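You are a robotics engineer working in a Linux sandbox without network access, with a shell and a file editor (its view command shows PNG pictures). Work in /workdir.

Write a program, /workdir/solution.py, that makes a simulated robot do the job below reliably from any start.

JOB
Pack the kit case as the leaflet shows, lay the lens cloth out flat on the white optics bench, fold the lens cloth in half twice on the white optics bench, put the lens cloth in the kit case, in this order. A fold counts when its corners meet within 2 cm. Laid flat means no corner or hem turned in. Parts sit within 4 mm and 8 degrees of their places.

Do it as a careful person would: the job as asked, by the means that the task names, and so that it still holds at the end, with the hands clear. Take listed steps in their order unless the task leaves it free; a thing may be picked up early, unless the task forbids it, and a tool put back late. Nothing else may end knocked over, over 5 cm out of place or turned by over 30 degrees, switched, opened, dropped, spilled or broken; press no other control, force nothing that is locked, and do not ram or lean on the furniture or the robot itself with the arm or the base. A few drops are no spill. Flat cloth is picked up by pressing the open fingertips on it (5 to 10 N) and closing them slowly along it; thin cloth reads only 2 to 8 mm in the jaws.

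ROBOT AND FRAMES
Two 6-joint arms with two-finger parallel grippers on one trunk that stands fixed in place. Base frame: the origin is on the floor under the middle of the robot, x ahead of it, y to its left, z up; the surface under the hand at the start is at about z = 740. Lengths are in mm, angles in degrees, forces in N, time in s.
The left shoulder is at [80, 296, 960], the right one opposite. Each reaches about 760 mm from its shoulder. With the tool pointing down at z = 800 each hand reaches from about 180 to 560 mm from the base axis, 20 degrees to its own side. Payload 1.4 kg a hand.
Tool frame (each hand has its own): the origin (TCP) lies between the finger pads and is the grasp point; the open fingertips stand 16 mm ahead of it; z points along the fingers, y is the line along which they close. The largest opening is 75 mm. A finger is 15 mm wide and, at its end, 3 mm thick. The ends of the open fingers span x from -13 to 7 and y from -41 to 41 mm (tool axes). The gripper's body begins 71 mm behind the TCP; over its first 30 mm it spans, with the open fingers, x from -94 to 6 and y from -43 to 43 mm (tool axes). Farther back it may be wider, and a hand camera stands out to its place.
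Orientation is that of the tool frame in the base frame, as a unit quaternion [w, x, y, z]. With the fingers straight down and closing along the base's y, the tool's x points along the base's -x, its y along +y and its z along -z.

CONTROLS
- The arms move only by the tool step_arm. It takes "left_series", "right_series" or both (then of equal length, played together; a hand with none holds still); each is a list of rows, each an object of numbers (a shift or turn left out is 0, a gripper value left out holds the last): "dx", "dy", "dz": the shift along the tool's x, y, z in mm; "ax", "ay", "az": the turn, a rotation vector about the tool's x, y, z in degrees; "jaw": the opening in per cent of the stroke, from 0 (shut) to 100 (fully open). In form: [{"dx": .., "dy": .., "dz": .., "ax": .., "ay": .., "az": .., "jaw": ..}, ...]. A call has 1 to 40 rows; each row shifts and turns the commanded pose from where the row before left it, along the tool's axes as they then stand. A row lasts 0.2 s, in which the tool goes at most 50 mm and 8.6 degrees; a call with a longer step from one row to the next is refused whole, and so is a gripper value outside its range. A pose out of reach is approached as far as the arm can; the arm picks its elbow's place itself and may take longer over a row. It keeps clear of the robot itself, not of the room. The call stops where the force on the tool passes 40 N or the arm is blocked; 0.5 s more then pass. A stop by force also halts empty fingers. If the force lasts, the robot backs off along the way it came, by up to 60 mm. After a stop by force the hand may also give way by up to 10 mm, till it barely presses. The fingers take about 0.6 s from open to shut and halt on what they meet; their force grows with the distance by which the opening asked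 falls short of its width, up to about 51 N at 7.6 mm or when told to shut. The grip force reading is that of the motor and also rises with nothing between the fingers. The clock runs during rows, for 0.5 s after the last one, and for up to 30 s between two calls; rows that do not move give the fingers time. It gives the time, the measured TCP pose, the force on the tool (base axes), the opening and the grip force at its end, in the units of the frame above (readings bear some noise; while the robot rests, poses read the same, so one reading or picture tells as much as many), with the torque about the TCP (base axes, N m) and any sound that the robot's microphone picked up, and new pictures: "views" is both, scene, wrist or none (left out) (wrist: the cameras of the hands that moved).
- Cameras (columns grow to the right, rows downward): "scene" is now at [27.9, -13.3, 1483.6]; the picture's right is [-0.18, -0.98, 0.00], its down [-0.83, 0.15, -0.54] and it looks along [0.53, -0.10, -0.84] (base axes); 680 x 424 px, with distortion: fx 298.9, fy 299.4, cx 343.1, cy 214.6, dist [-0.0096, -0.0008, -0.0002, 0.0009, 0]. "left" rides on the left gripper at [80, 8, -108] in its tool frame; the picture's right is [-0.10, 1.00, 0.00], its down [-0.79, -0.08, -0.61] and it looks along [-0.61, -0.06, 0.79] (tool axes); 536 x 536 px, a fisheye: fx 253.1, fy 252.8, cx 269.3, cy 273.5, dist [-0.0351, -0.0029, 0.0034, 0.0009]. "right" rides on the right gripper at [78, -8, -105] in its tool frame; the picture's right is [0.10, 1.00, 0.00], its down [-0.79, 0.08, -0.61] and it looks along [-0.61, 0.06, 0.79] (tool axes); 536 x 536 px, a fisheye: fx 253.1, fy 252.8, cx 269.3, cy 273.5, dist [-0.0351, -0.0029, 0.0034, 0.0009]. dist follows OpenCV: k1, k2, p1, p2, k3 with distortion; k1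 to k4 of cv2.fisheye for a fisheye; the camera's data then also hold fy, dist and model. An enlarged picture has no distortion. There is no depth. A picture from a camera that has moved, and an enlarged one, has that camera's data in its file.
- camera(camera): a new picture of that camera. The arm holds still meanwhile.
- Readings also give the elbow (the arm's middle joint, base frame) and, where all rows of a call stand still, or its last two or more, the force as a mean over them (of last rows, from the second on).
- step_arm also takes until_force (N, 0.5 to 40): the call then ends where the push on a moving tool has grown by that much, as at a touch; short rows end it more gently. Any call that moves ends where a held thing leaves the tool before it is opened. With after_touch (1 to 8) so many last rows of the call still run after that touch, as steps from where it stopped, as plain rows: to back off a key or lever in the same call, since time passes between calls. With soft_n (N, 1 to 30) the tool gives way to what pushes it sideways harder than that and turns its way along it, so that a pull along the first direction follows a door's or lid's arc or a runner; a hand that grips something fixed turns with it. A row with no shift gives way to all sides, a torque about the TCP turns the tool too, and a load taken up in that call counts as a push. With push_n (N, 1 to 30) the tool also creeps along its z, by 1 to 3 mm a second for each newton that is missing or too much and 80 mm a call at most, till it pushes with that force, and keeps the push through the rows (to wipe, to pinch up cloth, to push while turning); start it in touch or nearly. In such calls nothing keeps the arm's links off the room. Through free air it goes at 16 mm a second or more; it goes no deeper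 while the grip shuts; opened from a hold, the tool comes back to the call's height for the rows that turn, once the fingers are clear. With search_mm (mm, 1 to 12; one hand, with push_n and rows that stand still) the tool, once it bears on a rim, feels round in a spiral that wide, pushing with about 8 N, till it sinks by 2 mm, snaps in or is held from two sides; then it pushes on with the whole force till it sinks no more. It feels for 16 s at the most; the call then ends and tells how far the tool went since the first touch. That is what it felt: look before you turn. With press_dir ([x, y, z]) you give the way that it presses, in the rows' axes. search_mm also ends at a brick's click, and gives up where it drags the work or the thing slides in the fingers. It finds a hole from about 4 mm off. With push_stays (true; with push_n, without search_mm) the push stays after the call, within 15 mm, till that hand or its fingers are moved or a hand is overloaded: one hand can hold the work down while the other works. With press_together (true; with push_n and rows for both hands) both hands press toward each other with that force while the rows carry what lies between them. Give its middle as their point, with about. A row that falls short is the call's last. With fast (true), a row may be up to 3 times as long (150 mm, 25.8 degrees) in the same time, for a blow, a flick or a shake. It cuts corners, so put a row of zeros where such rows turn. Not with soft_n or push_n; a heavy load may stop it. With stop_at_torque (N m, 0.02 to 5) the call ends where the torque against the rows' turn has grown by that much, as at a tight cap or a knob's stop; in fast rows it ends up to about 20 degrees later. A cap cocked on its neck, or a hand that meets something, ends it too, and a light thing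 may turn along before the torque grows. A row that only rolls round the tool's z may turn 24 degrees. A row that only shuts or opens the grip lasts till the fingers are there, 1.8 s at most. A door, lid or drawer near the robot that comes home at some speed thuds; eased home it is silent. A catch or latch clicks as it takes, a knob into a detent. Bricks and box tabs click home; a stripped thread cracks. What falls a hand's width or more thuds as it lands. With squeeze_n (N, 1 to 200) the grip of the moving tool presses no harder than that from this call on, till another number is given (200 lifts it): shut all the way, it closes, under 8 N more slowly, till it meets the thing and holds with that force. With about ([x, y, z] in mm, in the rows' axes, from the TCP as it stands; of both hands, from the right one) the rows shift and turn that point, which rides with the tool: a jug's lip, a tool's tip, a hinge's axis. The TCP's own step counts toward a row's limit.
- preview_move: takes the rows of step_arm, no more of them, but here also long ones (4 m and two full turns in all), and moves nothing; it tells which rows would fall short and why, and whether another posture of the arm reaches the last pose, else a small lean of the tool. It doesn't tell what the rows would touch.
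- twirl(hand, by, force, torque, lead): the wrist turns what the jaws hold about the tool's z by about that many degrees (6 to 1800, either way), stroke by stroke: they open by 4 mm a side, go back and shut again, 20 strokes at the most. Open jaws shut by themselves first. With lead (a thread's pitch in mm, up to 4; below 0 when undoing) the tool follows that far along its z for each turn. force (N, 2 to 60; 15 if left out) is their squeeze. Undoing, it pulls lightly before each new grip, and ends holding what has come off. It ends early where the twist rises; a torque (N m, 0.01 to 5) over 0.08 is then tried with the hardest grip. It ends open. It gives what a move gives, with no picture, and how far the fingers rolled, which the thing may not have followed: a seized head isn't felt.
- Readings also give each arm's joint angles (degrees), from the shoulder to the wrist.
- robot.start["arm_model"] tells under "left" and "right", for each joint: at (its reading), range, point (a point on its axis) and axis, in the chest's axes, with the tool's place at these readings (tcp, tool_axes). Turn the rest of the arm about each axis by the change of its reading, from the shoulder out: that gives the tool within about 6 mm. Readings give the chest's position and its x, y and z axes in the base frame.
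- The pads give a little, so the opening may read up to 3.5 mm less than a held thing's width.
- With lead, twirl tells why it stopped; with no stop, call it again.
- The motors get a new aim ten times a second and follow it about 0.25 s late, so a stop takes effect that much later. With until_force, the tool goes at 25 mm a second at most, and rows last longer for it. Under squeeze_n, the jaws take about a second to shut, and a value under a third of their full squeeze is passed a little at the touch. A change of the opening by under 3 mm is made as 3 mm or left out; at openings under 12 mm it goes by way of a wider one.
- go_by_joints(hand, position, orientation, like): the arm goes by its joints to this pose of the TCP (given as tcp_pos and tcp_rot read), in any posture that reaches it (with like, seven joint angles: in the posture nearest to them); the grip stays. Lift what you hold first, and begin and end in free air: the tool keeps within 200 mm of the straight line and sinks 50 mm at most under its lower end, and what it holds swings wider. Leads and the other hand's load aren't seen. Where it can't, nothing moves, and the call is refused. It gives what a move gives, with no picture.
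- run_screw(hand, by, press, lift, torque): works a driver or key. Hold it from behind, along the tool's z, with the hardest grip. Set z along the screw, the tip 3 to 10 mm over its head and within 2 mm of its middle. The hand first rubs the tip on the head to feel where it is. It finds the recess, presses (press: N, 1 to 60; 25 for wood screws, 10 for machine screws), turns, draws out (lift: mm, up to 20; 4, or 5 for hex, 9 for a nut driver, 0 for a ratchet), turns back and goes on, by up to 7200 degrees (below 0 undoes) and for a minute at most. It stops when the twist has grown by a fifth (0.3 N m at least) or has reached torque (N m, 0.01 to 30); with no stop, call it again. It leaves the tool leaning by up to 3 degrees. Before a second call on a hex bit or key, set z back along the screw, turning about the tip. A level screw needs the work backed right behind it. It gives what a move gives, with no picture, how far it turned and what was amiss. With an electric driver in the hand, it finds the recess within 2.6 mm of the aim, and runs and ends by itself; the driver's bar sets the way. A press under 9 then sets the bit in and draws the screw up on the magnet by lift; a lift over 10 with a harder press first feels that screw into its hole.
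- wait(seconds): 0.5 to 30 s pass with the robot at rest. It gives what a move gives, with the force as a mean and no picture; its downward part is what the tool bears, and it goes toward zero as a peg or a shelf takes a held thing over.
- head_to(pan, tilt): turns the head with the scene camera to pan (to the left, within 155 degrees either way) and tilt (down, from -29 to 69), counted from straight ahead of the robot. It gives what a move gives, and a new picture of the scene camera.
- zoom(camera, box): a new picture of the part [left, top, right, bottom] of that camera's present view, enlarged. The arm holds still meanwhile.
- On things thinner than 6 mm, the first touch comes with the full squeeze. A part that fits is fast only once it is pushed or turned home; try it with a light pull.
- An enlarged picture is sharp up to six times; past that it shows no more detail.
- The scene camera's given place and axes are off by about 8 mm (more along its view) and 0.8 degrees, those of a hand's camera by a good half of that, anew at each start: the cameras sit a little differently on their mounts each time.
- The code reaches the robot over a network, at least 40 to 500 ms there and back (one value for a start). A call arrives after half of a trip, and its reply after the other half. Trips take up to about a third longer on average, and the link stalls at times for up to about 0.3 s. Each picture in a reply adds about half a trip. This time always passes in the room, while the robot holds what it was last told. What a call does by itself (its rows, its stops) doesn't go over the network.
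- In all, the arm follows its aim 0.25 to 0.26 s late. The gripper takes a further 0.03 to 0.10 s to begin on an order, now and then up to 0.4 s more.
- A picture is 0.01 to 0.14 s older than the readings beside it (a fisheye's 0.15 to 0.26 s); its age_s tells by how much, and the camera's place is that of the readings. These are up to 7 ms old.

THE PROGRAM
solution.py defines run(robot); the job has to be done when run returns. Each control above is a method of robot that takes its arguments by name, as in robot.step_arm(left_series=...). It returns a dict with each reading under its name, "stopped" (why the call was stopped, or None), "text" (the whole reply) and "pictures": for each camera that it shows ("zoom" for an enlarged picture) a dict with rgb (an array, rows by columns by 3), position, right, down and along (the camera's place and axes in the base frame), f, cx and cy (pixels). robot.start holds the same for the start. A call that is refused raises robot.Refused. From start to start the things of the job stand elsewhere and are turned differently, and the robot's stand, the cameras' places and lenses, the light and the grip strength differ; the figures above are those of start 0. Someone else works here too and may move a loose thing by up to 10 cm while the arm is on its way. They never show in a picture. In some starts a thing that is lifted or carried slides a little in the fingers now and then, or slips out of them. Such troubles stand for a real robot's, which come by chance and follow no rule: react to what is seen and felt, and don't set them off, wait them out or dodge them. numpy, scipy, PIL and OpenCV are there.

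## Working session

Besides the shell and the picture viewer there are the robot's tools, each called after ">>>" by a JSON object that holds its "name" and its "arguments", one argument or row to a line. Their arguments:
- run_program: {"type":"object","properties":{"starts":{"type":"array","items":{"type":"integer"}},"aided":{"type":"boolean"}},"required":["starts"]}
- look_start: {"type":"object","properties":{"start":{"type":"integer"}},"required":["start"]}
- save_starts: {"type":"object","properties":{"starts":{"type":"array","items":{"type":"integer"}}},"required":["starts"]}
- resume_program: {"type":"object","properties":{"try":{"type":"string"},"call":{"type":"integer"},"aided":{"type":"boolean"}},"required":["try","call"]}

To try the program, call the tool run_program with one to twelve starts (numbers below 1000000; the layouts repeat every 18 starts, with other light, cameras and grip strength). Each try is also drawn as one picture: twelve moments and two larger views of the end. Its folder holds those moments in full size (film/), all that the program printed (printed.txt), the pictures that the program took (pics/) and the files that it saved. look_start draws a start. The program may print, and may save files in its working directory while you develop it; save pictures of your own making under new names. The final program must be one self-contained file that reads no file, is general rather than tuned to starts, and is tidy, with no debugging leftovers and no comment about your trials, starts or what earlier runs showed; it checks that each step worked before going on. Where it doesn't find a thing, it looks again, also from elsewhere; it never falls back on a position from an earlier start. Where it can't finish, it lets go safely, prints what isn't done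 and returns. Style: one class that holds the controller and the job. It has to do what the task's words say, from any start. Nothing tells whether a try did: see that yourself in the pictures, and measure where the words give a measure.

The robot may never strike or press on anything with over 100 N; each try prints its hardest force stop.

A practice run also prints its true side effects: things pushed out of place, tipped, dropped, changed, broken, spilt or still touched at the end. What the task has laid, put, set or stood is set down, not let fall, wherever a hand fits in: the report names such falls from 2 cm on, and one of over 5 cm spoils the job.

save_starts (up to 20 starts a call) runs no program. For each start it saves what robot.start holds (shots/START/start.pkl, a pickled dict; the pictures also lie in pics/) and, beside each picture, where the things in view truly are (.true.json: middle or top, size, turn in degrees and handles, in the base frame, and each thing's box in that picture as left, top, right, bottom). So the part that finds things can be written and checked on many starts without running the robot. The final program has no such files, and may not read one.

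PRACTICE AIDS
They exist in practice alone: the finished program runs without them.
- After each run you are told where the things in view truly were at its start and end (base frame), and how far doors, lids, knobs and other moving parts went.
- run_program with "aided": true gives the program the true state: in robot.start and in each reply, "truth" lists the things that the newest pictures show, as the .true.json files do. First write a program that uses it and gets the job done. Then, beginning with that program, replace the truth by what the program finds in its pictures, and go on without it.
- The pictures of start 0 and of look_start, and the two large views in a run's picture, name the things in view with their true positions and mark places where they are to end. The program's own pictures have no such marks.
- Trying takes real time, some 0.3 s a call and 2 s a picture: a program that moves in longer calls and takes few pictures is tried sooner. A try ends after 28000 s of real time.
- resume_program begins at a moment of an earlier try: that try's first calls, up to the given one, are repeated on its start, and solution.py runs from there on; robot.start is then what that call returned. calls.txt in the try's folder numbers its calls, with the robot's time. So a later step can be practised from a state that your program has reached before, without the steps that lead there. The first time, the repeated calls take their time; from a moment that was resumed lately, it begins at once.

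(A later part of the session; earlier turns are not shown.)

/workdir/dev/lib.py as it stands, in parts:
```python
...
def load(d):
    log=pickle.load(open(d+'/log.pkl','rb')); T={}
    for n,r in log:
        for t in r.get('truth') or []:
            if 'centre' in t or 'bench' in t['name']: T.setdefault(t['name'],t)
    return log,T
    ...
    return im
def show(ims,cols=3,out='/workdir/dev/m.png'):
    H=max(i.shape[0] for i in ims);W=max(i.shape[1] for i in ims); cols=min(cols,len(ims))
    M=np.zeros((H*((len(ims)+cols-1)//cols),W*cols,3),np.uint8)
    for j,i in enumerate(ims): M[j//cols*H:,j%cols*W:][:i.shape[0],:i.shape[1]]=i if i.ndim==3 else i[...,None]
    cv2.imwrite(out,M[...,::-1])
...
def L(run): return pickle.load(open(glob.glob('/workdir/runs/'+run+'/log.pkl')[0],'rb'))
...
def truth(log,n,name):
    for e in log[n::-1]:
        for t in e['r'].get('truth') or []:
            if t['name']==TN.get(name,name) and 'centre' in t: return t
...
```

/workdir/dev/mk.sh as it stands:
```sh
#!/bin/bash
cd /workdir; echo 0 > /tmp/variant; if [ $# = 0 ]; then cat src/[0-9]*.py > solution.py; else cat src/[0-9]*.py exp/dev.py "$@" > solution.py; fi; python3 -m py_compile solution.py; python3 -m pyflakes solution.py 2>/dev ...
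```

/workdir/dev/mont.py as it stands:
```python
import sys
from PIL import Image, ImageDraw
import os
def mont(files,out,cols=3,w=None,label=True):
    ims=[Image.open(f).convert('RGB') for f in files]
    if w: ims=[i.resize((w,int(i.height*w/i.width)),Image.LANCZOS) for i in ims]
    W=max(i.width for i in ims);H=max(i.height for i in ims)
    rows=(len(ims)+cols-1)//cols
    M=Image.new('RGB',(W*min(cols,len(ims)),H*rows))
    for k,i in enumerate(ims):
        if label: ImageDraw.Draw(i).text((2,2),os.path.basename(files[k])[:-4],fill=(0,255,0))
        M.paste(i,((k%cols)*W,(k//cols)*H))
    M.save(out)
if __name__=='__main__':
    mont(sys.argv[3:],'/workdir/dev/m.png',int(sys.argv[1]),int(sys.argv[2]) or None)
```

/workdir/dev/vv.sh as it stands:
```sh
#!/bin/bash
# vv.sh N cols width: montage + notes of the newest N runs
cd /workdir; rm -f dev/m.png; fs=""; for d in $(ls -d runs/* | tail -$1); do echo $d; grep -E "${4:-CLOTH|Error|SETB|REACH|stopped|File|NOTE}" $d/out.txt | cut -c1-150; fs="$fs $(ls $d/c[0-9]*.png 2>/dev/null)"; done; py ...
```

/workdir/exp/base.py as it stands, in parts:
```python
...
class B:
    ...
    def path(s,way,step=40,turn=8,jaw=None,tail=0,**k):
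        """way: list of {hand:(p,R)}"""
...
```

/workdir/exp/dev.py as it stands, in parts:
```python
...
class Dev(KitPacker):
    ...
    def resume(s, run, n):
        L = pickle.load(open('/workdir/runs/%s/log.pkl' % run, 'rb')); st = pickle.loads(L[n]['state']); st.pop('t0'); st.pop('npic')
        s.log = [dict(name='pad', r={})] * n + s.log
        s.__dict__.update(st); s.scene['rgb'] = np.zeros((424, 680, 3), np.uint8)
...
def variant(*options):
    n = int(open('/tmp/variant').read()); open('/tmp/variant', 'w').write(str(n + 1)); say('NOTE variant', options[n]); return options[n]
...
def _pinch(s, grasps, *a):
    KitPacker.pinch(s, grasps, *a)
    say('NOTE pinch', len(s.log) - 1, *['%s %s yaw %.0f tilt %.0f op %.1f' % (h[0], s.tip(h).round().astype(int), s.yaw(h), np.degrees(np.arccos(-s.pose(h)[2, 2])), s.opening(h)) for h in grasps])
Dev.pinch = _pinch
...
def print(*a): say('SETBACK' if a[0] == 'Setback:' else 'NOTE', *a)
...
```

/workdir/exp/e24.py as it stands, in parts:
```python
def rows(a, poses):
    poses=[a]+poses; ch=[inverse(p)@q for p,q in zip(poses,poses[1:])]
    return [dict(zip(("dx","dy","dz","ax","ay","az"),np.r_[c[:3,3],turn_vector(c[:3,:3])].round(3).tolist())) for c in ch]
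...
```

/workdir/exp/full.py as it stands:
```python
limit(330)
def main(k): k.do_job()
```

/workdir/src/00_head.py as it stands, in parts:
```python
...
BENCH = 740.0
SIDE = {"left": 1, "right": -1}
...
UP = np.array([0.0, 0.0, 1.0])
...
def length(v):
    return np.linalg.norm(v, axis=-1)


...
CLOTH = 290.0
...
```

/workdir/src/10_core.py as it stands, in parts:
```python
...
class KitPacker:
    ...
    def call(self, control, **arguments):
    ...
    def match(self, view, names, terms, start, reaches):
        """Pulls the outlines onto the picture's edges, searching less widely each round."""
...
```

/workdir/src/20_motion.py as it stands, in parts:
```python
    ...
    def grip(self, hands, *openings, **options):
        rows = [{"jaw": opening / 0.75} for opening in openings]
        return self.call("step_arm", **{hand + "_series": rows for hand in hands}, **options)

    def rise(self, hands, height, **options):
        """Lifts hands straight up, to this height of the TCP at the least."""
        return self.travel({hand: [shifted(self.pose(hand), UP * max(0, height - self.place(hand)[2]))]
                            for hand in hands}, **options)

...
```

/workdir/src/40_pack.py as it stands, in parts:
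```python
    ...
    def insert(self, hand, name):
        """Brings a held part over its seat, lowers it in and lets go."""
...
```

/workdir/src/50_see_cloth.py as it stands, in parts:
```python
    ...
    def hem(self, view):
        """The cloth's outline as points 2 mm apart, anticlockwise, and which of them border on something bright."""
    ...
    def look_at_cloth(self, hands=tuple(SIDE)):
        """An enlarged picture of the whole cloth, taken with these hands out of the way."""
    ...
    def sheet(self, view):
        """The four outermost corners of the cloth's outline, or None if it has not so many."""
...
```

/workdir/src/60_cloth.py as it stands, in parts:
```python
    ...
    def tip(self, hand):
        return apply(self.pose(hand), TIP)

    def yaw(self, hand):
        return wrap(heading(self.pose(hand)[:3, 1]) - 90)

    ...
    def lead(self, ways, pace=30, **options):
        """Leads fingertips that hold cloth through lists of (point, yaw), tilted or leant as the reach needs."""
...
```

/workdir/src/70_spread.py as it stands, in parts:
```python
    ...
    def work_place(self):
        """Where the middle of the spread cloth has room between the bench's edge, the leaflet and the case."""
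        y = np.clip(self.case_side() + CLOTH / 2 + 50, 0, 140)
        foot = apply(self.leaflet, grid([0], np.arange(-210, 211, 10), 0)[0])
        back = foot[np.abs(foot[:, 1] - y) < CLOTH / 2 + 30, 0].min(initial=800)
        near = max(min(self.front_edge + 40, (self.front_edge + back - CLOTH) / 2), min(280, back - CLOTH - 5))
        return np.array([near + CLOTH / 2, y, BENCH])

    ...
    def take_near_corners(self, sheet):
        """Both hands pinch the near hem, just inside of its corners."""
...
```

```bash
cd /workdir; cat > dev/sum.py <<'E'
import sys,glob,re
for d in sorted(glob.glob('/workdir/runs/%s*'%sys.argv[1]),key=lambda d:int(d.split('start')[1])):
    o=[];n=0
    for l in open(d+'/out.txt'):
        m=re.match(r'(\d+) ',l)
        if m: n=int(m.group(1))
        m=re.match(r'CLOTH (\d+) open (\S+)',l)
        if m: o.append('%s:%d'%(m.group(1),100*float(m.group(2))))
        if l.startswith('NOTE folds'): o[-1]+={'None':'x'}.get(l.split()[2],'F'+l.split()[2])
        if l.startswith('SETB'):
            t=l[17:].strip().replace('the move was stopped: ','').replace('the ','')[:34]
            if not o or t not in o[-1]: o.append('[%d %s]'%(n,t))
        if 'Error' in l and 'raise' not in l: o.append(l.strip()[:60])
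    print(d.split('_')[-1],' '.join(o))
E
python3 dev/sum.py 056
```

```text
start0 102:20x [120 fingers did not get hold of cloth] 125:21x 140:32 153:31 172:32 185:30 204:28 217:38 231:65x [232 out of reach] 237:65x [238 out of reach] 245:65x [246 out of reach] 249:65x [250 out of reach] 257:65x [258 out of reach] 261:65x [262 out of reach] 265:65x [266 out of reach]
start1 [41 lens is not where it was] 95:21x 104:38 108:38 121:38 135:89x 156:99F0 168:99F0 [187 fingers did not get hold of cloth] 194:98F0 207:52F1 221:28F2 235:28F2
start4 [82 lens cap is not where it was] 113:19x [131 fingers did not get hold of cloth] 136:19x 145:40 158:42 172:88x 187:94x 208:98F0 215:98F0 [228 cloth slipped out of fingers] 236:12x [254 fingers did not get hold of cloth] [260 cloth is not in sight]
start5 101:20x [119 fingers did not get hold of cloth] 124:21x 133:43 137:43 [143 out of reach] [145 stopped in row 1 (left hand): arm ] 151:45x 160:38 173:45 186:39 190:39 204:93x [211 stopped in row 2 (left hand): held] 221:97x 236:94x 251:85x 266:74x 281:75x 296:71x 311:71x 326:76x SystemError: enough
start6 102:21x 111:33 124:28 137:46 150:46 163:50 177:94x 198:95x 207:37 221:90x [222 out of reach]
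start9 109:22x 118:44 132:75x 153:97x 162:56 175:44 188:57 202:67x 217:98x 238:100x [239 out of reach] 244:100x [245 out of reach] 250:100x [251 out of reach] 258:100x [259 out of reach] 262:100x [263 out of reach] 266:100x [267 out of reach]
start10 96:21x 105:24 118:45 131:64 145:84x 166:98F0 178:99F0 197:50F1 211:27x 220:23 233:34 246:37 265:36 278:39 291:44 304:47 318:69x SystemError: enough
start12 114:21x [132 fingers did not get hold of cloth] 137:21x 152:36 165:41 178:43 191:28 204:37 217:53 230:53 [230 no two neighbouring corners were f] 238:54x 247:49 251:54 264:50 283:43 296:46 309:51 322:47 SystemError: enough
start13 [100 dust cap is not where it was] 157:28x 166:46 179:38 192:40 205:45 225:76x 240:90x 261:88x [269 cloth slipped out of fingers] [270 stopped in row 23 (right hand): he] 278:39x [296 fingers did not get hold of cloth] 301:40x 310:51 324:40x SystemError: enough
start15 92:19x [110 stopped in row 20 (left hand): hel] 113:18x [131 fingers did not get hold of cloth] 136:18x 145:40 158:52 172:79x 193:97F0 200:98F0 213:51F1 227:26x 236:28 261:43 280:41 294:65x 303:41 322:42 SystemError: enough
start16 109:20x 118:26 131:35 144:53 158:67x 179:97F0 186:98x 195:52 208:48 221:51 234:37 247:46 260:48 274:98x [275 stopped in row 17 (left hand): arm] 278:98x [279 stopped in row 17 (left hand): arm] 282:98x [283 stopped in row 17 (left hand): arm] 286:98x [287 out of reach] 296:98x [297 out of reach] 300:98x [301 out of reach] 306:98x [307 out of reach]
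start17 112:22x 121:40 134:37 [140 out of reach] [141 stopped in row 1 (left hand): arm ] [143 out of reach] [144 stopped in row 1 (left hand): arm ] [146 out of reach] [147 stopped in row 1 (left hand): arm ]
```

```bash
cd /workdir && cat > dev/rows.py <<'E'
import sys,glob,cv2,numpy as np
# rows.py width cols run:first:last ... (square-ish crops)
w=int(sys.argv[1]); cols=int(sys.argv[2]); tiles=[]
for a in sys.argv[3:]:
    r,*s=a.split(':'); fs=sorted(glob.glob('/workdir/runs/%s/c[0-9]*.png'%r.replace('_','_start')))
    if s: fs=fs[int(s[0] or 0):int(s[1]) if len(s)>1 and s[1] else None]
    for i,f in enumerate(fs):
        im=cv2.resize(cv2.imread(f),(w,w*424//680),interpolation=cv2.INTER_AREA)
        if i==0: cv2.putText(im,'s'+r.split('_')[1],(2,im.shape[0]-5),0,.6,(0,0,255),2)
        tiles.append(im)
    while len(tiles)%cols: tiles.append(tiles[-1]*0)
cv2.imwrite('/workdir/dev/m.png',np.vstack([np.hstack(tiles[i:i+cols]) for i in range(0,len(tiles),cols)]))
E
python3 dev/rows.py 200 10 056_1:0:10 056_4:1:10 056_5:4:14 056_6 056_9:0:10 056_10:0:10 056_15:2:12 056_16:0:10
```

```text
(no output)
```

View /workdir/dev/m.png

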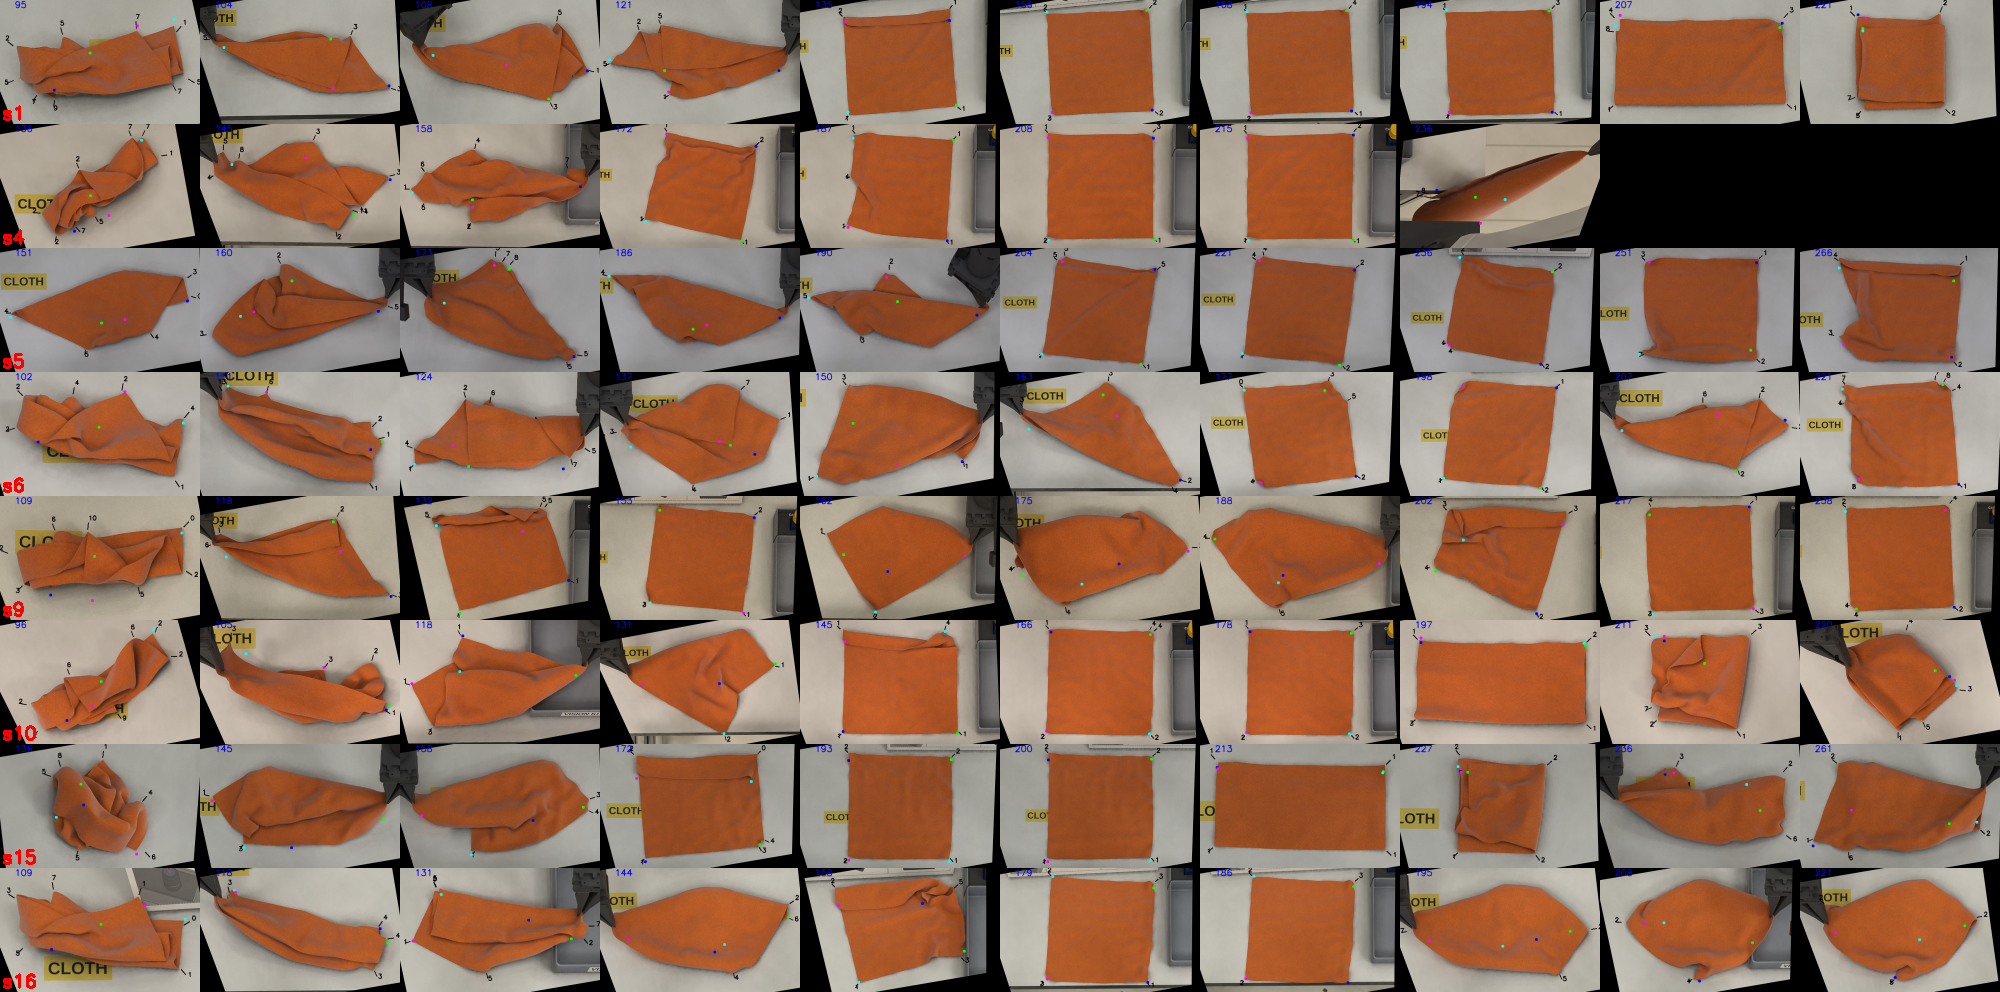

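```bash
cd /workdir && for s in 0 4 5 12 15; do echo s$s $(grep "squee=200" runs/056_start$s/out.txt | head -4 | sed -E 's/.* ([lr]) \[.* ([0-9.]+) ?\] yaw (-?[0-9]+) tilt ([0-9]+) F \[.* (-?[0-9]+)\] op ([-0-9.]+).*/\1 z\2 t\4 F\5 op\6;/'); done; for s in 1:135 4:172 9:132 10:145 15:172 16:158; do echo s$s; grep -E "^CLOTH|^NOTE pinch" runs/056_start${s%:*}/out.txt | awk -v n=${s#*:} '($1=="CLOTH"&&$2>=n&&$2<n+50)||($1=="NOTE"&&$3>=n&&$3<n+50)' | sed -E 's/NOTE pinch/  P/; s/CLOTH //; s/\[[-0-9 ]*\] yaw -?[0-9]+ tilt/t/g; s/ +/ /g' | head -6; done
```

```text
s0 l z754.7 t4 F0 op0.0; l z754.8 t3 F0 op0.0; l z755. t3 F0 op0.0; l z758.5 t3 F0 op0.0;
s4 l z755.7 t3 F0 op0.0; l z757.3 t3 F0 op0.0; l z755.4 t3 F0 op0.0; l z760. t13 F1 op2.2;
s5 l z757.7 t15 F1 op0.0; l z759.5 t12 F-1 op0.0; l z757.7 t11 F-1 op0.0; l z758.4 t6 F1 op1.8;
s12 l z757.1 t9 F0 op0.0; l z757.7 t9 F1 op0.0; l z757.5 t9 F1 op0.0; l z760.9 t21 F-1 op0.0;
s15 l z757.7 t2 F1 op0.0; l z758.3 t3 F-2 op0.0; l z758.2 t3 F0 op1.4; r z755.7 t3 F0 op0.0;
s1:135
135 open 0.89 sides [233 296 247 284] z [14 1 3 17] seen [270 295 267 289] 7.5 [1 3 2 0] x 327..617
 P 147 l t 3 op 1.9 r t 3 op 1.7
156 open 0.99 sides [289 286 290 287] z [ 2 12 5 11] seen [295 296 295 290] 4.9 [1 7 5 5] x 329..637
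168 open 0.99 sides [291 286 292 289] z [ 3 13 4 10] seen [297 295 295 289] 4.2 [1 6 5 3] x 309..616
s4:172
172 open 0.88 sides [284 292 268 266] z [14 1 1 1] seen [261 290 280 263] 14.4 [0 1 1 1] x 294..611
 P 178 l t 3 op 1.8 r t 3 op 1.8
187 open 0.94 sides [294 292 261 292] z [1 3 3 3] seen [267 290 292 282] 20.5 [3 2 1 1] x 293..606
 P 199 l t 3 op 1.9 r t 3 op 1.3
208 open 0.98 sides [283 295 287 292] z [ 1 1 10 11] seen [292 292 292 288] 7.1 [1 3 1 9] x 300..597
215 open 0.98 sides [295 293 286 295] z [ 1 1 10 11] seen [291 289 297 294] 5.8 [1 3 0 5] x 305..603
s9:132
132 open 0.75 sides [292 236 223 176] z [ 4 1 19 32] seen [253 292 195 290] 21.2 [0 3 2 5] x 337..608
 P 144 l t 5 op 1.9 r t 4 op 1.8
153 open 0.97 sides [279 276 277 284] z [ 3 11 18 1] x 320..637
 P 158 r t 3 op 1.9
162 open 0.57 sides [115 160 259 198] z [ 1 1 15 58] x 280..531
 P 167 l t 3 op 2.7
s10:145
145 open 0.84 sides [294 266 260 233] z [ 1 1 7 17] seen [267 298 261 266] 27.3 [5 3 1 0] x 309..580
 P 157 l t 3 op 2.2 r t 4 op 1.9
166 open 0.98 sides [279 280 288 280] z [17 13 1 6] seen [296 294 289 291] 4.6 [1 6 4 5] x 312..612
178 open 0.99 sides [283 283 288 283] z [17 12 1 6] seen [297 294 291 293] 3.9 [0 5 3 6] x 314..613
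 P 190 l t 3 op 1.9 r t 4 op 1.9
s15:172
172 open 0.79 sides [284 158 281 207] z [ 1 12 3 14] seen [254 280 224 298] 13.0 [4 2 0 1] x 304..560
 P 184 l t 4 op 1.8 r t 4 op 2.0
193 open 0.97 sides [291 288 284 283] z [19 1 1 8] seen [298 287 285 290] 5.2 [1 7 2 2] x 301..603
200 open 0.98 sides [291 287 289 288] z [19 1 1 6] seen [300 292 284 289] 5.5 [1 6 2 1] x 297..598
 P 206 l t 3 op 1.5 r t 4 op 2.0
213 open 0.51 sides [290 12 288 3] z [ 3 1 13 5] seen [150 299 147 294] 4.4 [5 1 1 1] x 351..506
s16:158
158 open 0.67 sides [158 271 196 207] z [23 6 5 1] seen [241 259 169 290] 25.7 [0 3 2 2] x 369..626
 P 170 l t 4 op 1.8 r t 9 op 1.8
179 open 0.97 sides [269 286 290 283] z [ 7 15 1 1] seen [298 287 283 290] 7.7 [ 4 10 2 5] x 316..617
186 open 0.98 sides [274 284 292 289] z [ 4 14 1 1] x 308..610
 P 191 l t 3 op 1.9
195 open 0.52 sides [ 74 146 163 230] z [11 1 9 64] x 372..564
```

```bash
cd /workdir && cat > exp/e32.py <<'E'
def lay2(k,extra,zend,yawend):
    place=k.work_place(); far=place[0]+CLOTH/2; w=length(k.tip('left')-k.tip('right')); start=max(far-345,245)
    def both(*way): return {h:[(np.array([x,place[1]+s*wd/2,BENCH+z]),-s*yaw) for x,z,wd,yaw in way] for h,s in SIDE.items()}
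    k.lead({h:[(k.tip(h)+50*UP,k.yaw(h))] for h in SIDE})
    k.lead(both((far-200,170,w,90),(far-220,330,w,90),(start+30,320,w,90),(start,292,w+extra,90)),rest=3)
    k.lead(both((start+100,255,w+extra,90),(far-50,max(40,zend),w+extra,yawend)),pace=22)
    k.lead(both((far-30,zend,w+extra/3,yawend)),pace=12)
def main(k):
    k.resume('020_start4',247); k.front_edge=258
    m=variant('short','long','low','high')
    v=k.look_at_cloth(); k.take_near_corners(k.sheet(v))
    if m=='long': k.call('wait',seconds=20)
    if m=='low': lay2(k,0,8,90)
    if m=='high': lay2(k,0,45,90)
    for h in SIDE: k.w(h,'held',50)
    k.grip(SIDE,8,16,24,32,40)
    for h in SIDE: k.w(h,'open',50)
    k.rise(SIDE,BENCH+110,pace=15)
    k.look_at_cloth()
E
dev/mk.sh exp/e32.py
```

```text
(no output)
```

>>> {"name": "resume_program", "arguments": {
  "try": "020_start4",
  "call": 247,
  "aided": true
}}

```text
start 4: the program ran to its end; ended at 497 s after 18 calls; force stops 0; side effects: none; picture: runs/057_start4/film.png
truly, at the start (base frame, mm): vision camera middle [477.0, -101.0, 765.0], turned 147.0 degrees; camera lens middle [536.0, 35.0, 765.0], turned -97.0 degrees; dust cap middle [482.0, 60.0, 748.0], turned -76.0 degrees; lens cap middle [574.0, -24.0, 748.0], turned 88.0 degrees; lens cloth middle [486.0, 295.0, 760.0], its own corners [[434.0, 344.0, 741.0], [494.0, 303.0, 741.0], [594.0, 205.0, 741.0], [458.0, 271.0, 774.0]], 19% lying open; white optics bench top [555.0, 70.0, 740.0], turned -90.0 degrees; kit case top [410.0, -255.0, 744.0], turned -90.0 degrees; kit case middle [448.0, -255.0, 757.0], turned -90.0 degrees
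truly, at the end (base frame, mm): vision camera middle [559.0, -207.0, 769.0], turned 89.0 degrees; camera lens middle [557.0, -313.0, 769.0], turned -128.0 degrees; dust cap middle [559.0, -207.0, 798.0], turned -106.0 degrees; lens cap middle [558.0, -313.0, 797.0], turned 53.0 degrees; lens cloth middle [432.0, 83.0, 742.0], its own corners [[570.0, 232.0, 744.0], [578.0, -60.0, 745.0], [299.0, -65.0, 741.0], [303.0, 217.0, 741.0]], 95% lying open; white optics bench top [555.0, 70.0, 740.0], turned -90.0 degrees; kit case top [412.0, -258.0, 744.0], turned -91.0 degrees; kit case middle [450.0, -258.0, 757.0], turned -91.0 degrees
```

>>> {"name": "resume_program", "arguments": {
  "try": "020_start4",
  "call": 247,
  "aided": true
}}

```text
start 4: the program ran to its end; ended at 534 s after 25 calls; force stops 0; side effects: none; picture: runs/058_start4/film.png
truly, at the start (base frame, mm): vision camera middle [477.0, -101.0, 765.0], turned 147.0 degrees; camera lens middle [536.0, 35.0, 765.0], turned -97.0 degrees; dust cap middle [482.0, 60.0, 748.0], turned -76.0 degrees; lens cap middle [574.0, -24.0, 748.0], turned 88.0 degrees; lens cloth middle [486.0, 295.0, 760.0], its own corners [[434.0, 344.0, 741.0], [494.0, 303.0, 741.0], [594.0, 205.0, 741.0], [458.0, 271.0, 774.0]], 19% lying open; white optics bench top [555.0, 70.0, 740.0], turned -90.0 degrees; kit case top [410.0, -255.0, 744.0], turned -90.0 degrees; kit case middle [448.0, -255.0, 757.0], turned -90.0 degrees
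truly, at the end (base frame, mm): vision camera middle [559.0, -207.0, 769.0], turned 89.0 degrees; camera lens middle [557.0, -313.0, 769.0], turned -128.0 degrees; dust cap middle [559.0, -207.0, 798.0], turned -106.0 degrees; lens cap middle [558.0, -313.0, 797.0], turned 53.0 degrees; lens cloth middle [426.0, 86.0, 742.0], its own corners [[553.0, 244.0, 743.0], [580.0, -47.0, 745.0], [302.0, -67.0, 751.0], [279.0, 199.0, 755.0]], 96% lying open; white optics bench top [555.0, 70.0, 740.0], turned -90.0 degrees; kit case top [412.0, -258.0, 744.0], turned -91.0 degrees; kit case middle [450.0, -258.0, 757.0], turned -91.0 degrees
```

>>> {"name": "resume_program", "arguments": {
  "try": "020_start4",
  "call": 247,
  "aided": true
}}

```text
start 4: the program ran to its end; ended at 526 s after 34 calls; force stops 0; side effects: none; picture: runs/059_start4/film.png
truly, at the start (base frame, mm): vision camera middle [477.0, -101.0, 765.0], turned 147.0 degrees; camera lens middle [536.0, 35.0, 765.0], turned -97.0 degrees; dust cap middle [482.0, 60.0, 748.0], turned -76.0 degrees; lens cap middle [574.0, -24.0, 748.0], turned 88.0 degrees; lens cloth middle [486.0, 295.0, 760.0], its own corners [[434.0, 344.0, 741.0], [494.0, 303.0, 741.0], [594.0, 205.0, 741.0], [458.0, 271.0, 774.0]], 19% lying open; white optics bench top [555.0, 70.0, 740.0], turned -90.0 degrees; kit case top [410.0, -255.0, 744.0], turned -90.0 degrees; kit case middle [448.0, -255.0, 757.0], turned -90.0 degrees
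truly, at the end (base frame, mm): vision camera middle [559.0, -207.0, 769.0], turned 89.0 degrees; camera lens middle [557.0, -313.0, 769.0], turned -128.0 degrees; dust cap middle [559.0, -207.0, 798.0], turned -106.0 degrees; lens cap middle [558.0, -313.0, 797.0], turned 53.0 degrees; lens cloth middle [469.0, 57.0, 743.0], its own corners [[335.0, 202.0, 741.0], [337.0, -91.0, 741.0], [521.0, -74.0, 745.0], [512.0, 185.0, 746.0]], 82% lying open; white optics bench top [555.0, 70.0, 740.0], turned -90.0 degrees; kit case top [412.0, -258.0, 744.0], turned -91.0 degrees; kit case middle [450.0, -258.0, 757.0], turned -91.0 degrees
```

>>> {"name": "resume_program", "arguments": {
  "try": "020_start4",
  "call": 247,
  "aided": true
}}

```text
start 4: the program ran to its end; ended at 505 s after 22 calls; force stops 0; side effects: none; picture: runs/060_start4/film.png
truly, at the start (base frame, mm): vision camera middle [477.0, -101.0, 765.0], turned 147.0 degrees; camera lens middle [536.0, 35.0, 765.0], turned -97.0 degrees; dust cap middle [482.0, 60.0, 748.0], turned -76.0 degrees; lens cap middle [574.0, -24.0, 748.0], turned 88.0 degrees; lens cloth middle [486.0, 295.0, 760.0], its own corners [[434.0, 344.0, 741.0], [494.0, 303.0, 741.0], [594.0, 205.0, 741.0], [458.0, 271.0, 774.0]], 19% lying open; white optics bench top [555.0, 70.0, 740.0], turned -90.0 degrees; kit case top [410.0, -255.0, 744.0], turned -90.0 degrees; kit case middle [448.0, -255.0, 757.0], turned -90.0 degrees
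truly, at the end (base frame, mm): vision camera middle [559.0, -207.0, 769.0], turned 89.0 degrees; camera lens middle [557.0, -313.0, 769.0], turned -128.0 degrees; dust cap middle [559.0, -207.0, 798.0], turned -106.0 degrees; lens cap middle [558.0, -313.0, 797.0], turned 53.0 degrees; lens cloth middle [446.0, 46.0, 743.0], its own corners [[290.0, 178.0, 741.0], [336.0, -113.0, 741.0], [564.0, -102.0, 745.0], [583.0, 185.0, 742.0]], 90% lying open; white optics bench top [555.0, 70.0, 740.0], turned -90.0 degrees; kit case top [412.0, -258.0, 744.0], turned -91.0 degrees; kit case middle [450.0, -258.0, 757.0], turned -91.0 degrees
```

```bash
cd /workdir && dev/vv.sh 4 6 300
```

```text
runs/057_start4
NOTE variant short
CLOTH 250 open 1.00 sides [291 292 286 288] z [ 6  5  8 14] seen [286 293 293 294] 6.4 [1 2 4 2] x 314..611
NOTE pinch 256 l [333 191 742] yaw -90 tilt 3 op 1.9 r [336 -68 743] yaw 89 tilt 3 op 1.8
CLOTH 265 open 0.95 sides [292 279 282 267] z [4 5 1 1] seen [262 294 280 292] 10.3 [1 3 4 1] x 310..593
runs/058_start4
NOTE variant long
CLOTH 250 open 1.00 sides [291 292 286 288] z [ 6  5  8 14] seen [285 294 294 294] 6.7 [1 2 5 2] x 314..611
NOTE pinch 262 l [335 193 742] yaw -91 tilt 4 op 1.9 r [335 -67 742] yaw 89 tilt 3 op 2.1
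CLOTH 272 open 0.96 sides [292 279 267 278] z [ 3  5 11 15] seen [273 281 280 293] 8.5 [2 8 3 1] x 296..595
runs/059_start4
NOTE variant low
CLOTH 250 open 1.00 sides [291 292 286 288] z [ 6  5  8 14] seen [286 294 293 293] 6.9 [1 2 4 1] x 313..612
NOTE pinch 268 l [336 198 745] yaw -90 tilt 2 op 2.1 r [336 -68 742] yaw 89 tilt 3 op 1.9
CLOTH 281 open 0.82 sides [293 185 259 178] z [1 1 5 6] seen [233 295 236 293] 13.4 [6 3 1 0] x 347..598
runs/060_start4
NOTE variant high
CLOTH 250 open 1.00 sides [291 292 286 288] z [ 6  5  8 14] seen [285 293 295 293] 6.7 [0 2 4 2] x 313..611
NOTE pinch 256 l [331 194 742] yaw -91 tilt 3 op 1.9 r [336 -69 742] yaw 89 tilt 3 op 1.9
CLOTH 269 open 0.90 sides [295 228 288 293] z [1 1 5 2] seen [294 296 231 289] 36.8 [4 3 2 0] x 306..600
```

View /workdir/dev/m.png

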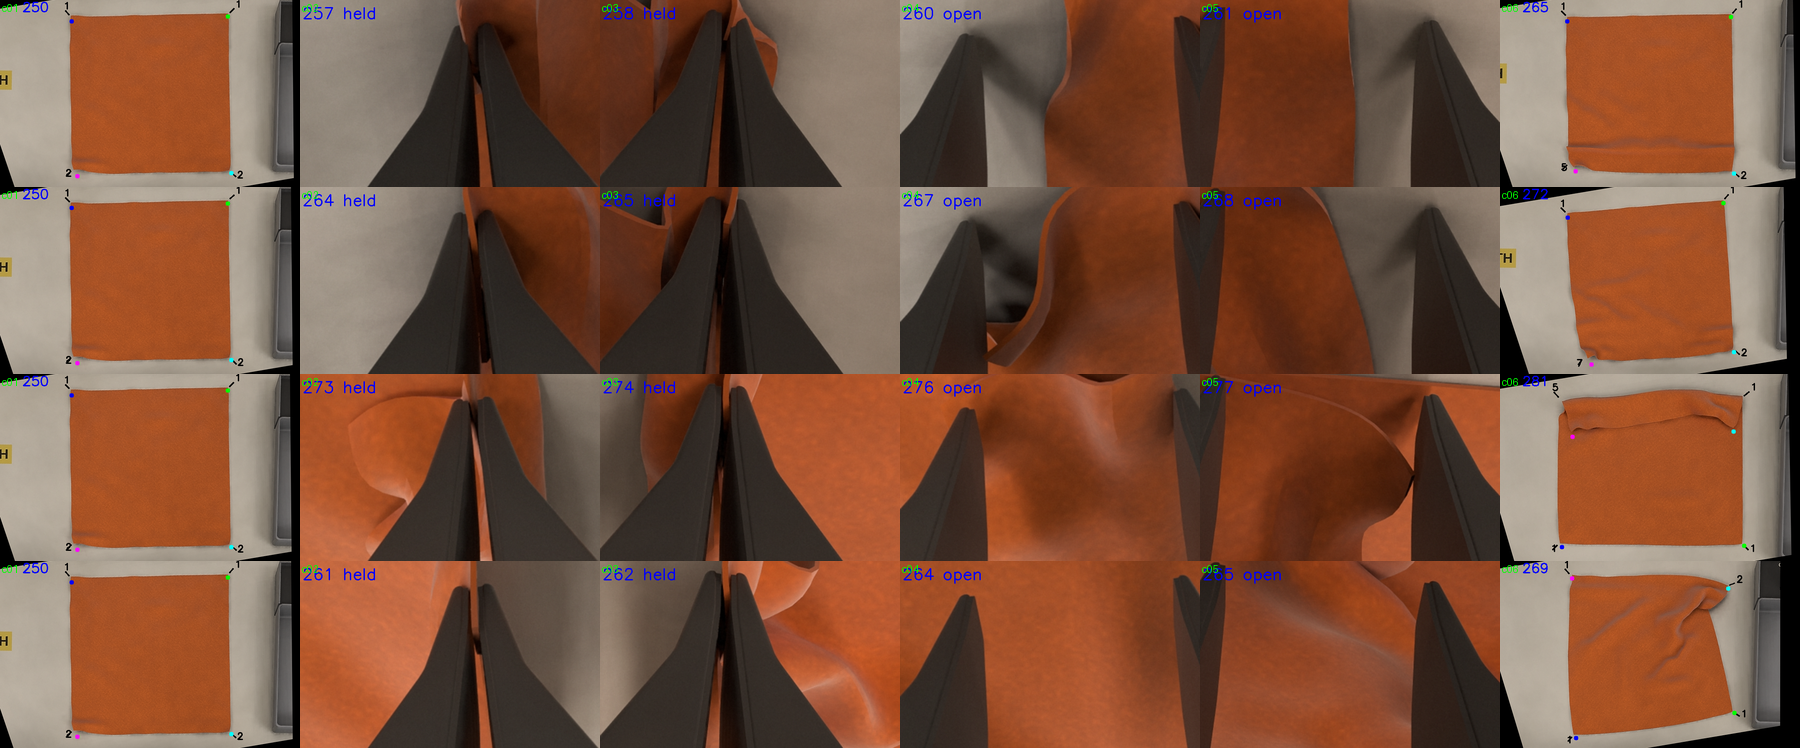

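```bash
cd /workdir && grep -h -E "squee=200" runs/05[7-9]_start4/out.txt | cut -c1-90; python3 - <<'E'
import re,glob,collections
c=collections.Counter()
for f in glob.glob('/workdir/runs/056*/out.txt'):
    for l in open(f):
        if 'squee=200' in l:
            op=float(re.search(r'op (\S+)',l).group(1)); t=int(re.search(r'tilt (\d+)',l).group(1))
            c[(t>8, 0 if op<0.5 else 1 if op<1.4 else 2 if op<2.6 else 4)]+=1
print(sorted(c.items()))
import pickle
log=pickle.load(open('/workdir/runs/058_start4/log.pkl','rb'))
print(log[256]['r']['text'][:1500])
E
```

```text
256 t482/27 l [332.1 191.1 757.9] yaw -90 tilt 3 F [-1  0  2] op 1.9 squee=200   
256 t482/27 r [335.  -67.7 759.1] yaw 89 tilt 3 F [-2  0 -1] op 1.8 squee=200   
256 t481/18 l [331.6 192.5 757.6] yaw -90 tilt 3 F [-1  0  0] op 2.7 squee=200   
256 t481/18 r [334.2 -67.1 757.9] yaw 89 tilt 3 F [-1 -1  1] op 2.1 squee=200   
262 t492/37 l [334.6 194.1 757.7] yaw -91 tilt 4 F [0 0 1] op 1.9 squee=200   
256 t481/19 l [331.4 193.7 758.7] yaw -90 tilt 3 F [-1  0  2] op 2.4 squee=200   
256 t481/19 r [333.7 -67.8 758.3] yaw 89 tilt 3 F [-2 -2  0] op 1.9 squee=200   
262 t492/36 l [335.4 193.4 757.3] yaw -90 tilt 3 F [-1  1  0] op 2.1 squee=200   
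268 t503/54 l [335.8 197.4 760.8] yaw -90 tilt 2 F [-3  0  5] op 2.1 squee=200   
[((False, 0), 27), ((False, 1), 7), ((False, 2), 97), ((False, 4), 36), ((True, 0), 8), ((True, 2), 17), ((True, 4), 7)]
t: 481.3
left_tcp_pos: [315.8, 200.1, 757.9]
left_tcp_rot: [0.022, 0.703, 0.711, 0.011]
left_contact_force: [-0.7, -0.1, 0.1]
left_wrist_torque: [-0.03, 0.01, -0.02]
left_opening: 2.7
left_grip_force: 5.9
left_joint angles: [29.6, 24.7, 0.0, 132.0, 20.5, 90.5, -59.8]
left_elbow: [172.8, 236.2, 1199.9]
right_tcp_pos: [314.9, -44.1, 760.8]
right_tcp_rot: [0.044, -0.698, 0.714, -0.009]
right_contact_force: [-1.3, -0.7, 0.9]
right_wrist_torque: [0.01, 0.02, 0.01]
right_opening: 2.1
right_grip_force: 21.4
right_joint angles: [50.2, 38.1, 0.0, 106.7, 30.3, 91.6, -38.5]
right_elbow: [177.0, -159.0, 1167.8]
left joints allow a turn about the tool's z of: [50.0, -190.0]
right joints allow a turn about the tool's z of: [160.0, -80.0]
chest position: [-0.1, 0.1, 960.0]
chest axes: [[1.0, 0.0, 0.0], [0.0, 1.0, 0.0], [0.0, 0.0, 1.0]]
head pan, tilt: [10.1, 60.2]
```

```bash
cd /workdir && python3 - <<'E'
import pickle,glob,numpy as np
for s in (1,4,5,9,10,13,15):
    log=pickle.load(open('/workdir/runs/056_start%d/log.pkl'%s,'rb')); o=[]
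    for n,e in enumerate(log[:-1]):
        if e['args'].get('squeeze_n')==200:
            hs=[h for h in('left','right') if h+'_series' in e['args']]
            o.append('%d:'%n+'+'.join('%s%.1f/%d/%d'%(h[0],e['r'][h+'_opening'],e['r'][h+'_grip_force'],log[n+1]['r'][h+'_grip_force']) for h in hs))
    print(s,' '.join(o[:14]))
E
```

```text
1 100:l1.7/37/37 113:r1.9/35/35 126:l1.2/32/31 141:l1.9/16/15+r0.0/19/0 147:r1.7/56/55 174:l9.6/0/0+r10.8/0/0 180:l0.0/42/0+r0.0/43/0 186:l0.0/43/0+r0.0/43/0 200:l1.9/55/55+r1.9/55/56 213:r3.8/56/55 229:r6.7/47/45
4 118:l0.0/38/0 124:l0.0/40/0 130:l0.0/37/0 141:l2.2/28/28 150:r1.9/13/12 163:l2.2/52/52 178:l1.8/16/16+r1.8/12/11 193:l0.0/3/0+r1.3/26/26 199:l1.9/10/10 221:l1.9/28/28+r0.0/4/0 227:r1.0/51/52 241:r28.3/0/0 247:r28.3/0/0 253:r28.3/0/0
5 106:l0.0/39/0 112:l0.0/37/0 118:l0.0/42/0 129:l1.8/17/18 142:r2.8/27/28 156:r1.2/21/21 165:l4.4/17/16 178:r1.7/24/24 195:l1.7/54/54 210:l1.0/54/41+r2.5/17/14 227:l1.4/53/54+r1.8/34/34 242:l2.5/53/53+r2.0/54/54 257:l2.5/53/53+r2.8/17/16 272:l2.5/29/29+r2.8/19/19
9 114:l1.4/58/59 123:r1.8/59/59 138:l0.0/0/0+r1.8/30/29 144:l1.9/15/15 158:r1.9/27/28 167:l2.7/13/13 180:r2.1/14/14 193:l2.6/59/58 208:l1.8/58/59+r1.8/38/37 223:l1.4/58/58+r2.2/9/0 229:r2.4/12/12
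10 101:l2.7/17/18 110:r1.8/19/18 123:l1.9/19/19 136:r1.6/50/51 151:l1.8/5/0+r1.9/15/15 157:l2.2/34/35 184:l0.0/39/0+r1.9/15/15 190:l1.9/24/24 203:l3.4/15/14 216:l3.2/14/14 225:r2.6/24/25 238:l2.9/18/19 251:r2.6/9/0 257:r3.2/17/17
13 162:l2.0/16/17 171:r2.0/29/29 184:l2.3/33/33 197:r2.0/36/36 210:l0.0/25/0 216:l2.0/30/29 231:l2.3/13/12+r2.0/33/32 246:l2.3/6/0+r1.7/40/39 252:l2.3/28/29 267:l2.0/13/13+r2.0/10/10 283:r47.8/0/0 289:r47.8/0/0 295:r47.8/0/0 306:r1.7/30/29
15 97:l0.0/40/0 103:l0.0/42/0 109:l1.4/56/43 118:r0.0/39/0 124:r0.0/42/0 130:r0.0/40/0 141:r2.0/16/16 150:l1.8/29/29 163:r2.4/19/19 178:l1.8/56/57+r0.4/56/0 184:r2.0/27/27 206:l1.5/56/57+r2.0/22/21 219:r2.7/17/16 232:l2.1/21/21
```

```bash
cd /workdir
python3 - <<'E'
import sys; sys.path.insert(0,'dev')
from lib import *
ims=[]
for run,n0 in (('055_start2',206),('056_start1',213),('056_start10',203),('056_start15',219)):
    log=L(run)
    for n in range(n0,n0+9):
        for c,p in log[n]['r'].get('pictures',{}).items():
            if c in SIDE: ims.append(cv2.resize(p['rgb'][110:410,110:430],(352,330)))
            if c=='zoom': ims.append(cv2.resize(p['rgb'][:,110:570],(358,330)))
show(ims,4)
for s,a,b in((0,102,125),(4,113,136),(5,101,124),(12,114,137),(15,92,113),(15,113,136)):
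    log=L('056_start%d'%s); print(s,truth(log,a,'lens cloth')['centre'],truth(log,b,'lens cloth')['centre'])
E
```

```text
0 [498.0, 399.0, 759.0] [496.0, 398.0, 757.0]
4 [486.0, 295.0, 760.0] [483.0, 291.0, 757.0]
5 [503.0, 167.0, 760.0] [498.0, 167.0, 757.0]
12 [534.0, 214.0, 762.0] [533.0, 214.0, 761.0]
15 [450.0, 204.0, 761.0] [383.0, -138.0, 762.0]
15 [383.0, -138.0, 762.0] [380.0, -139.0, 761.0]
```

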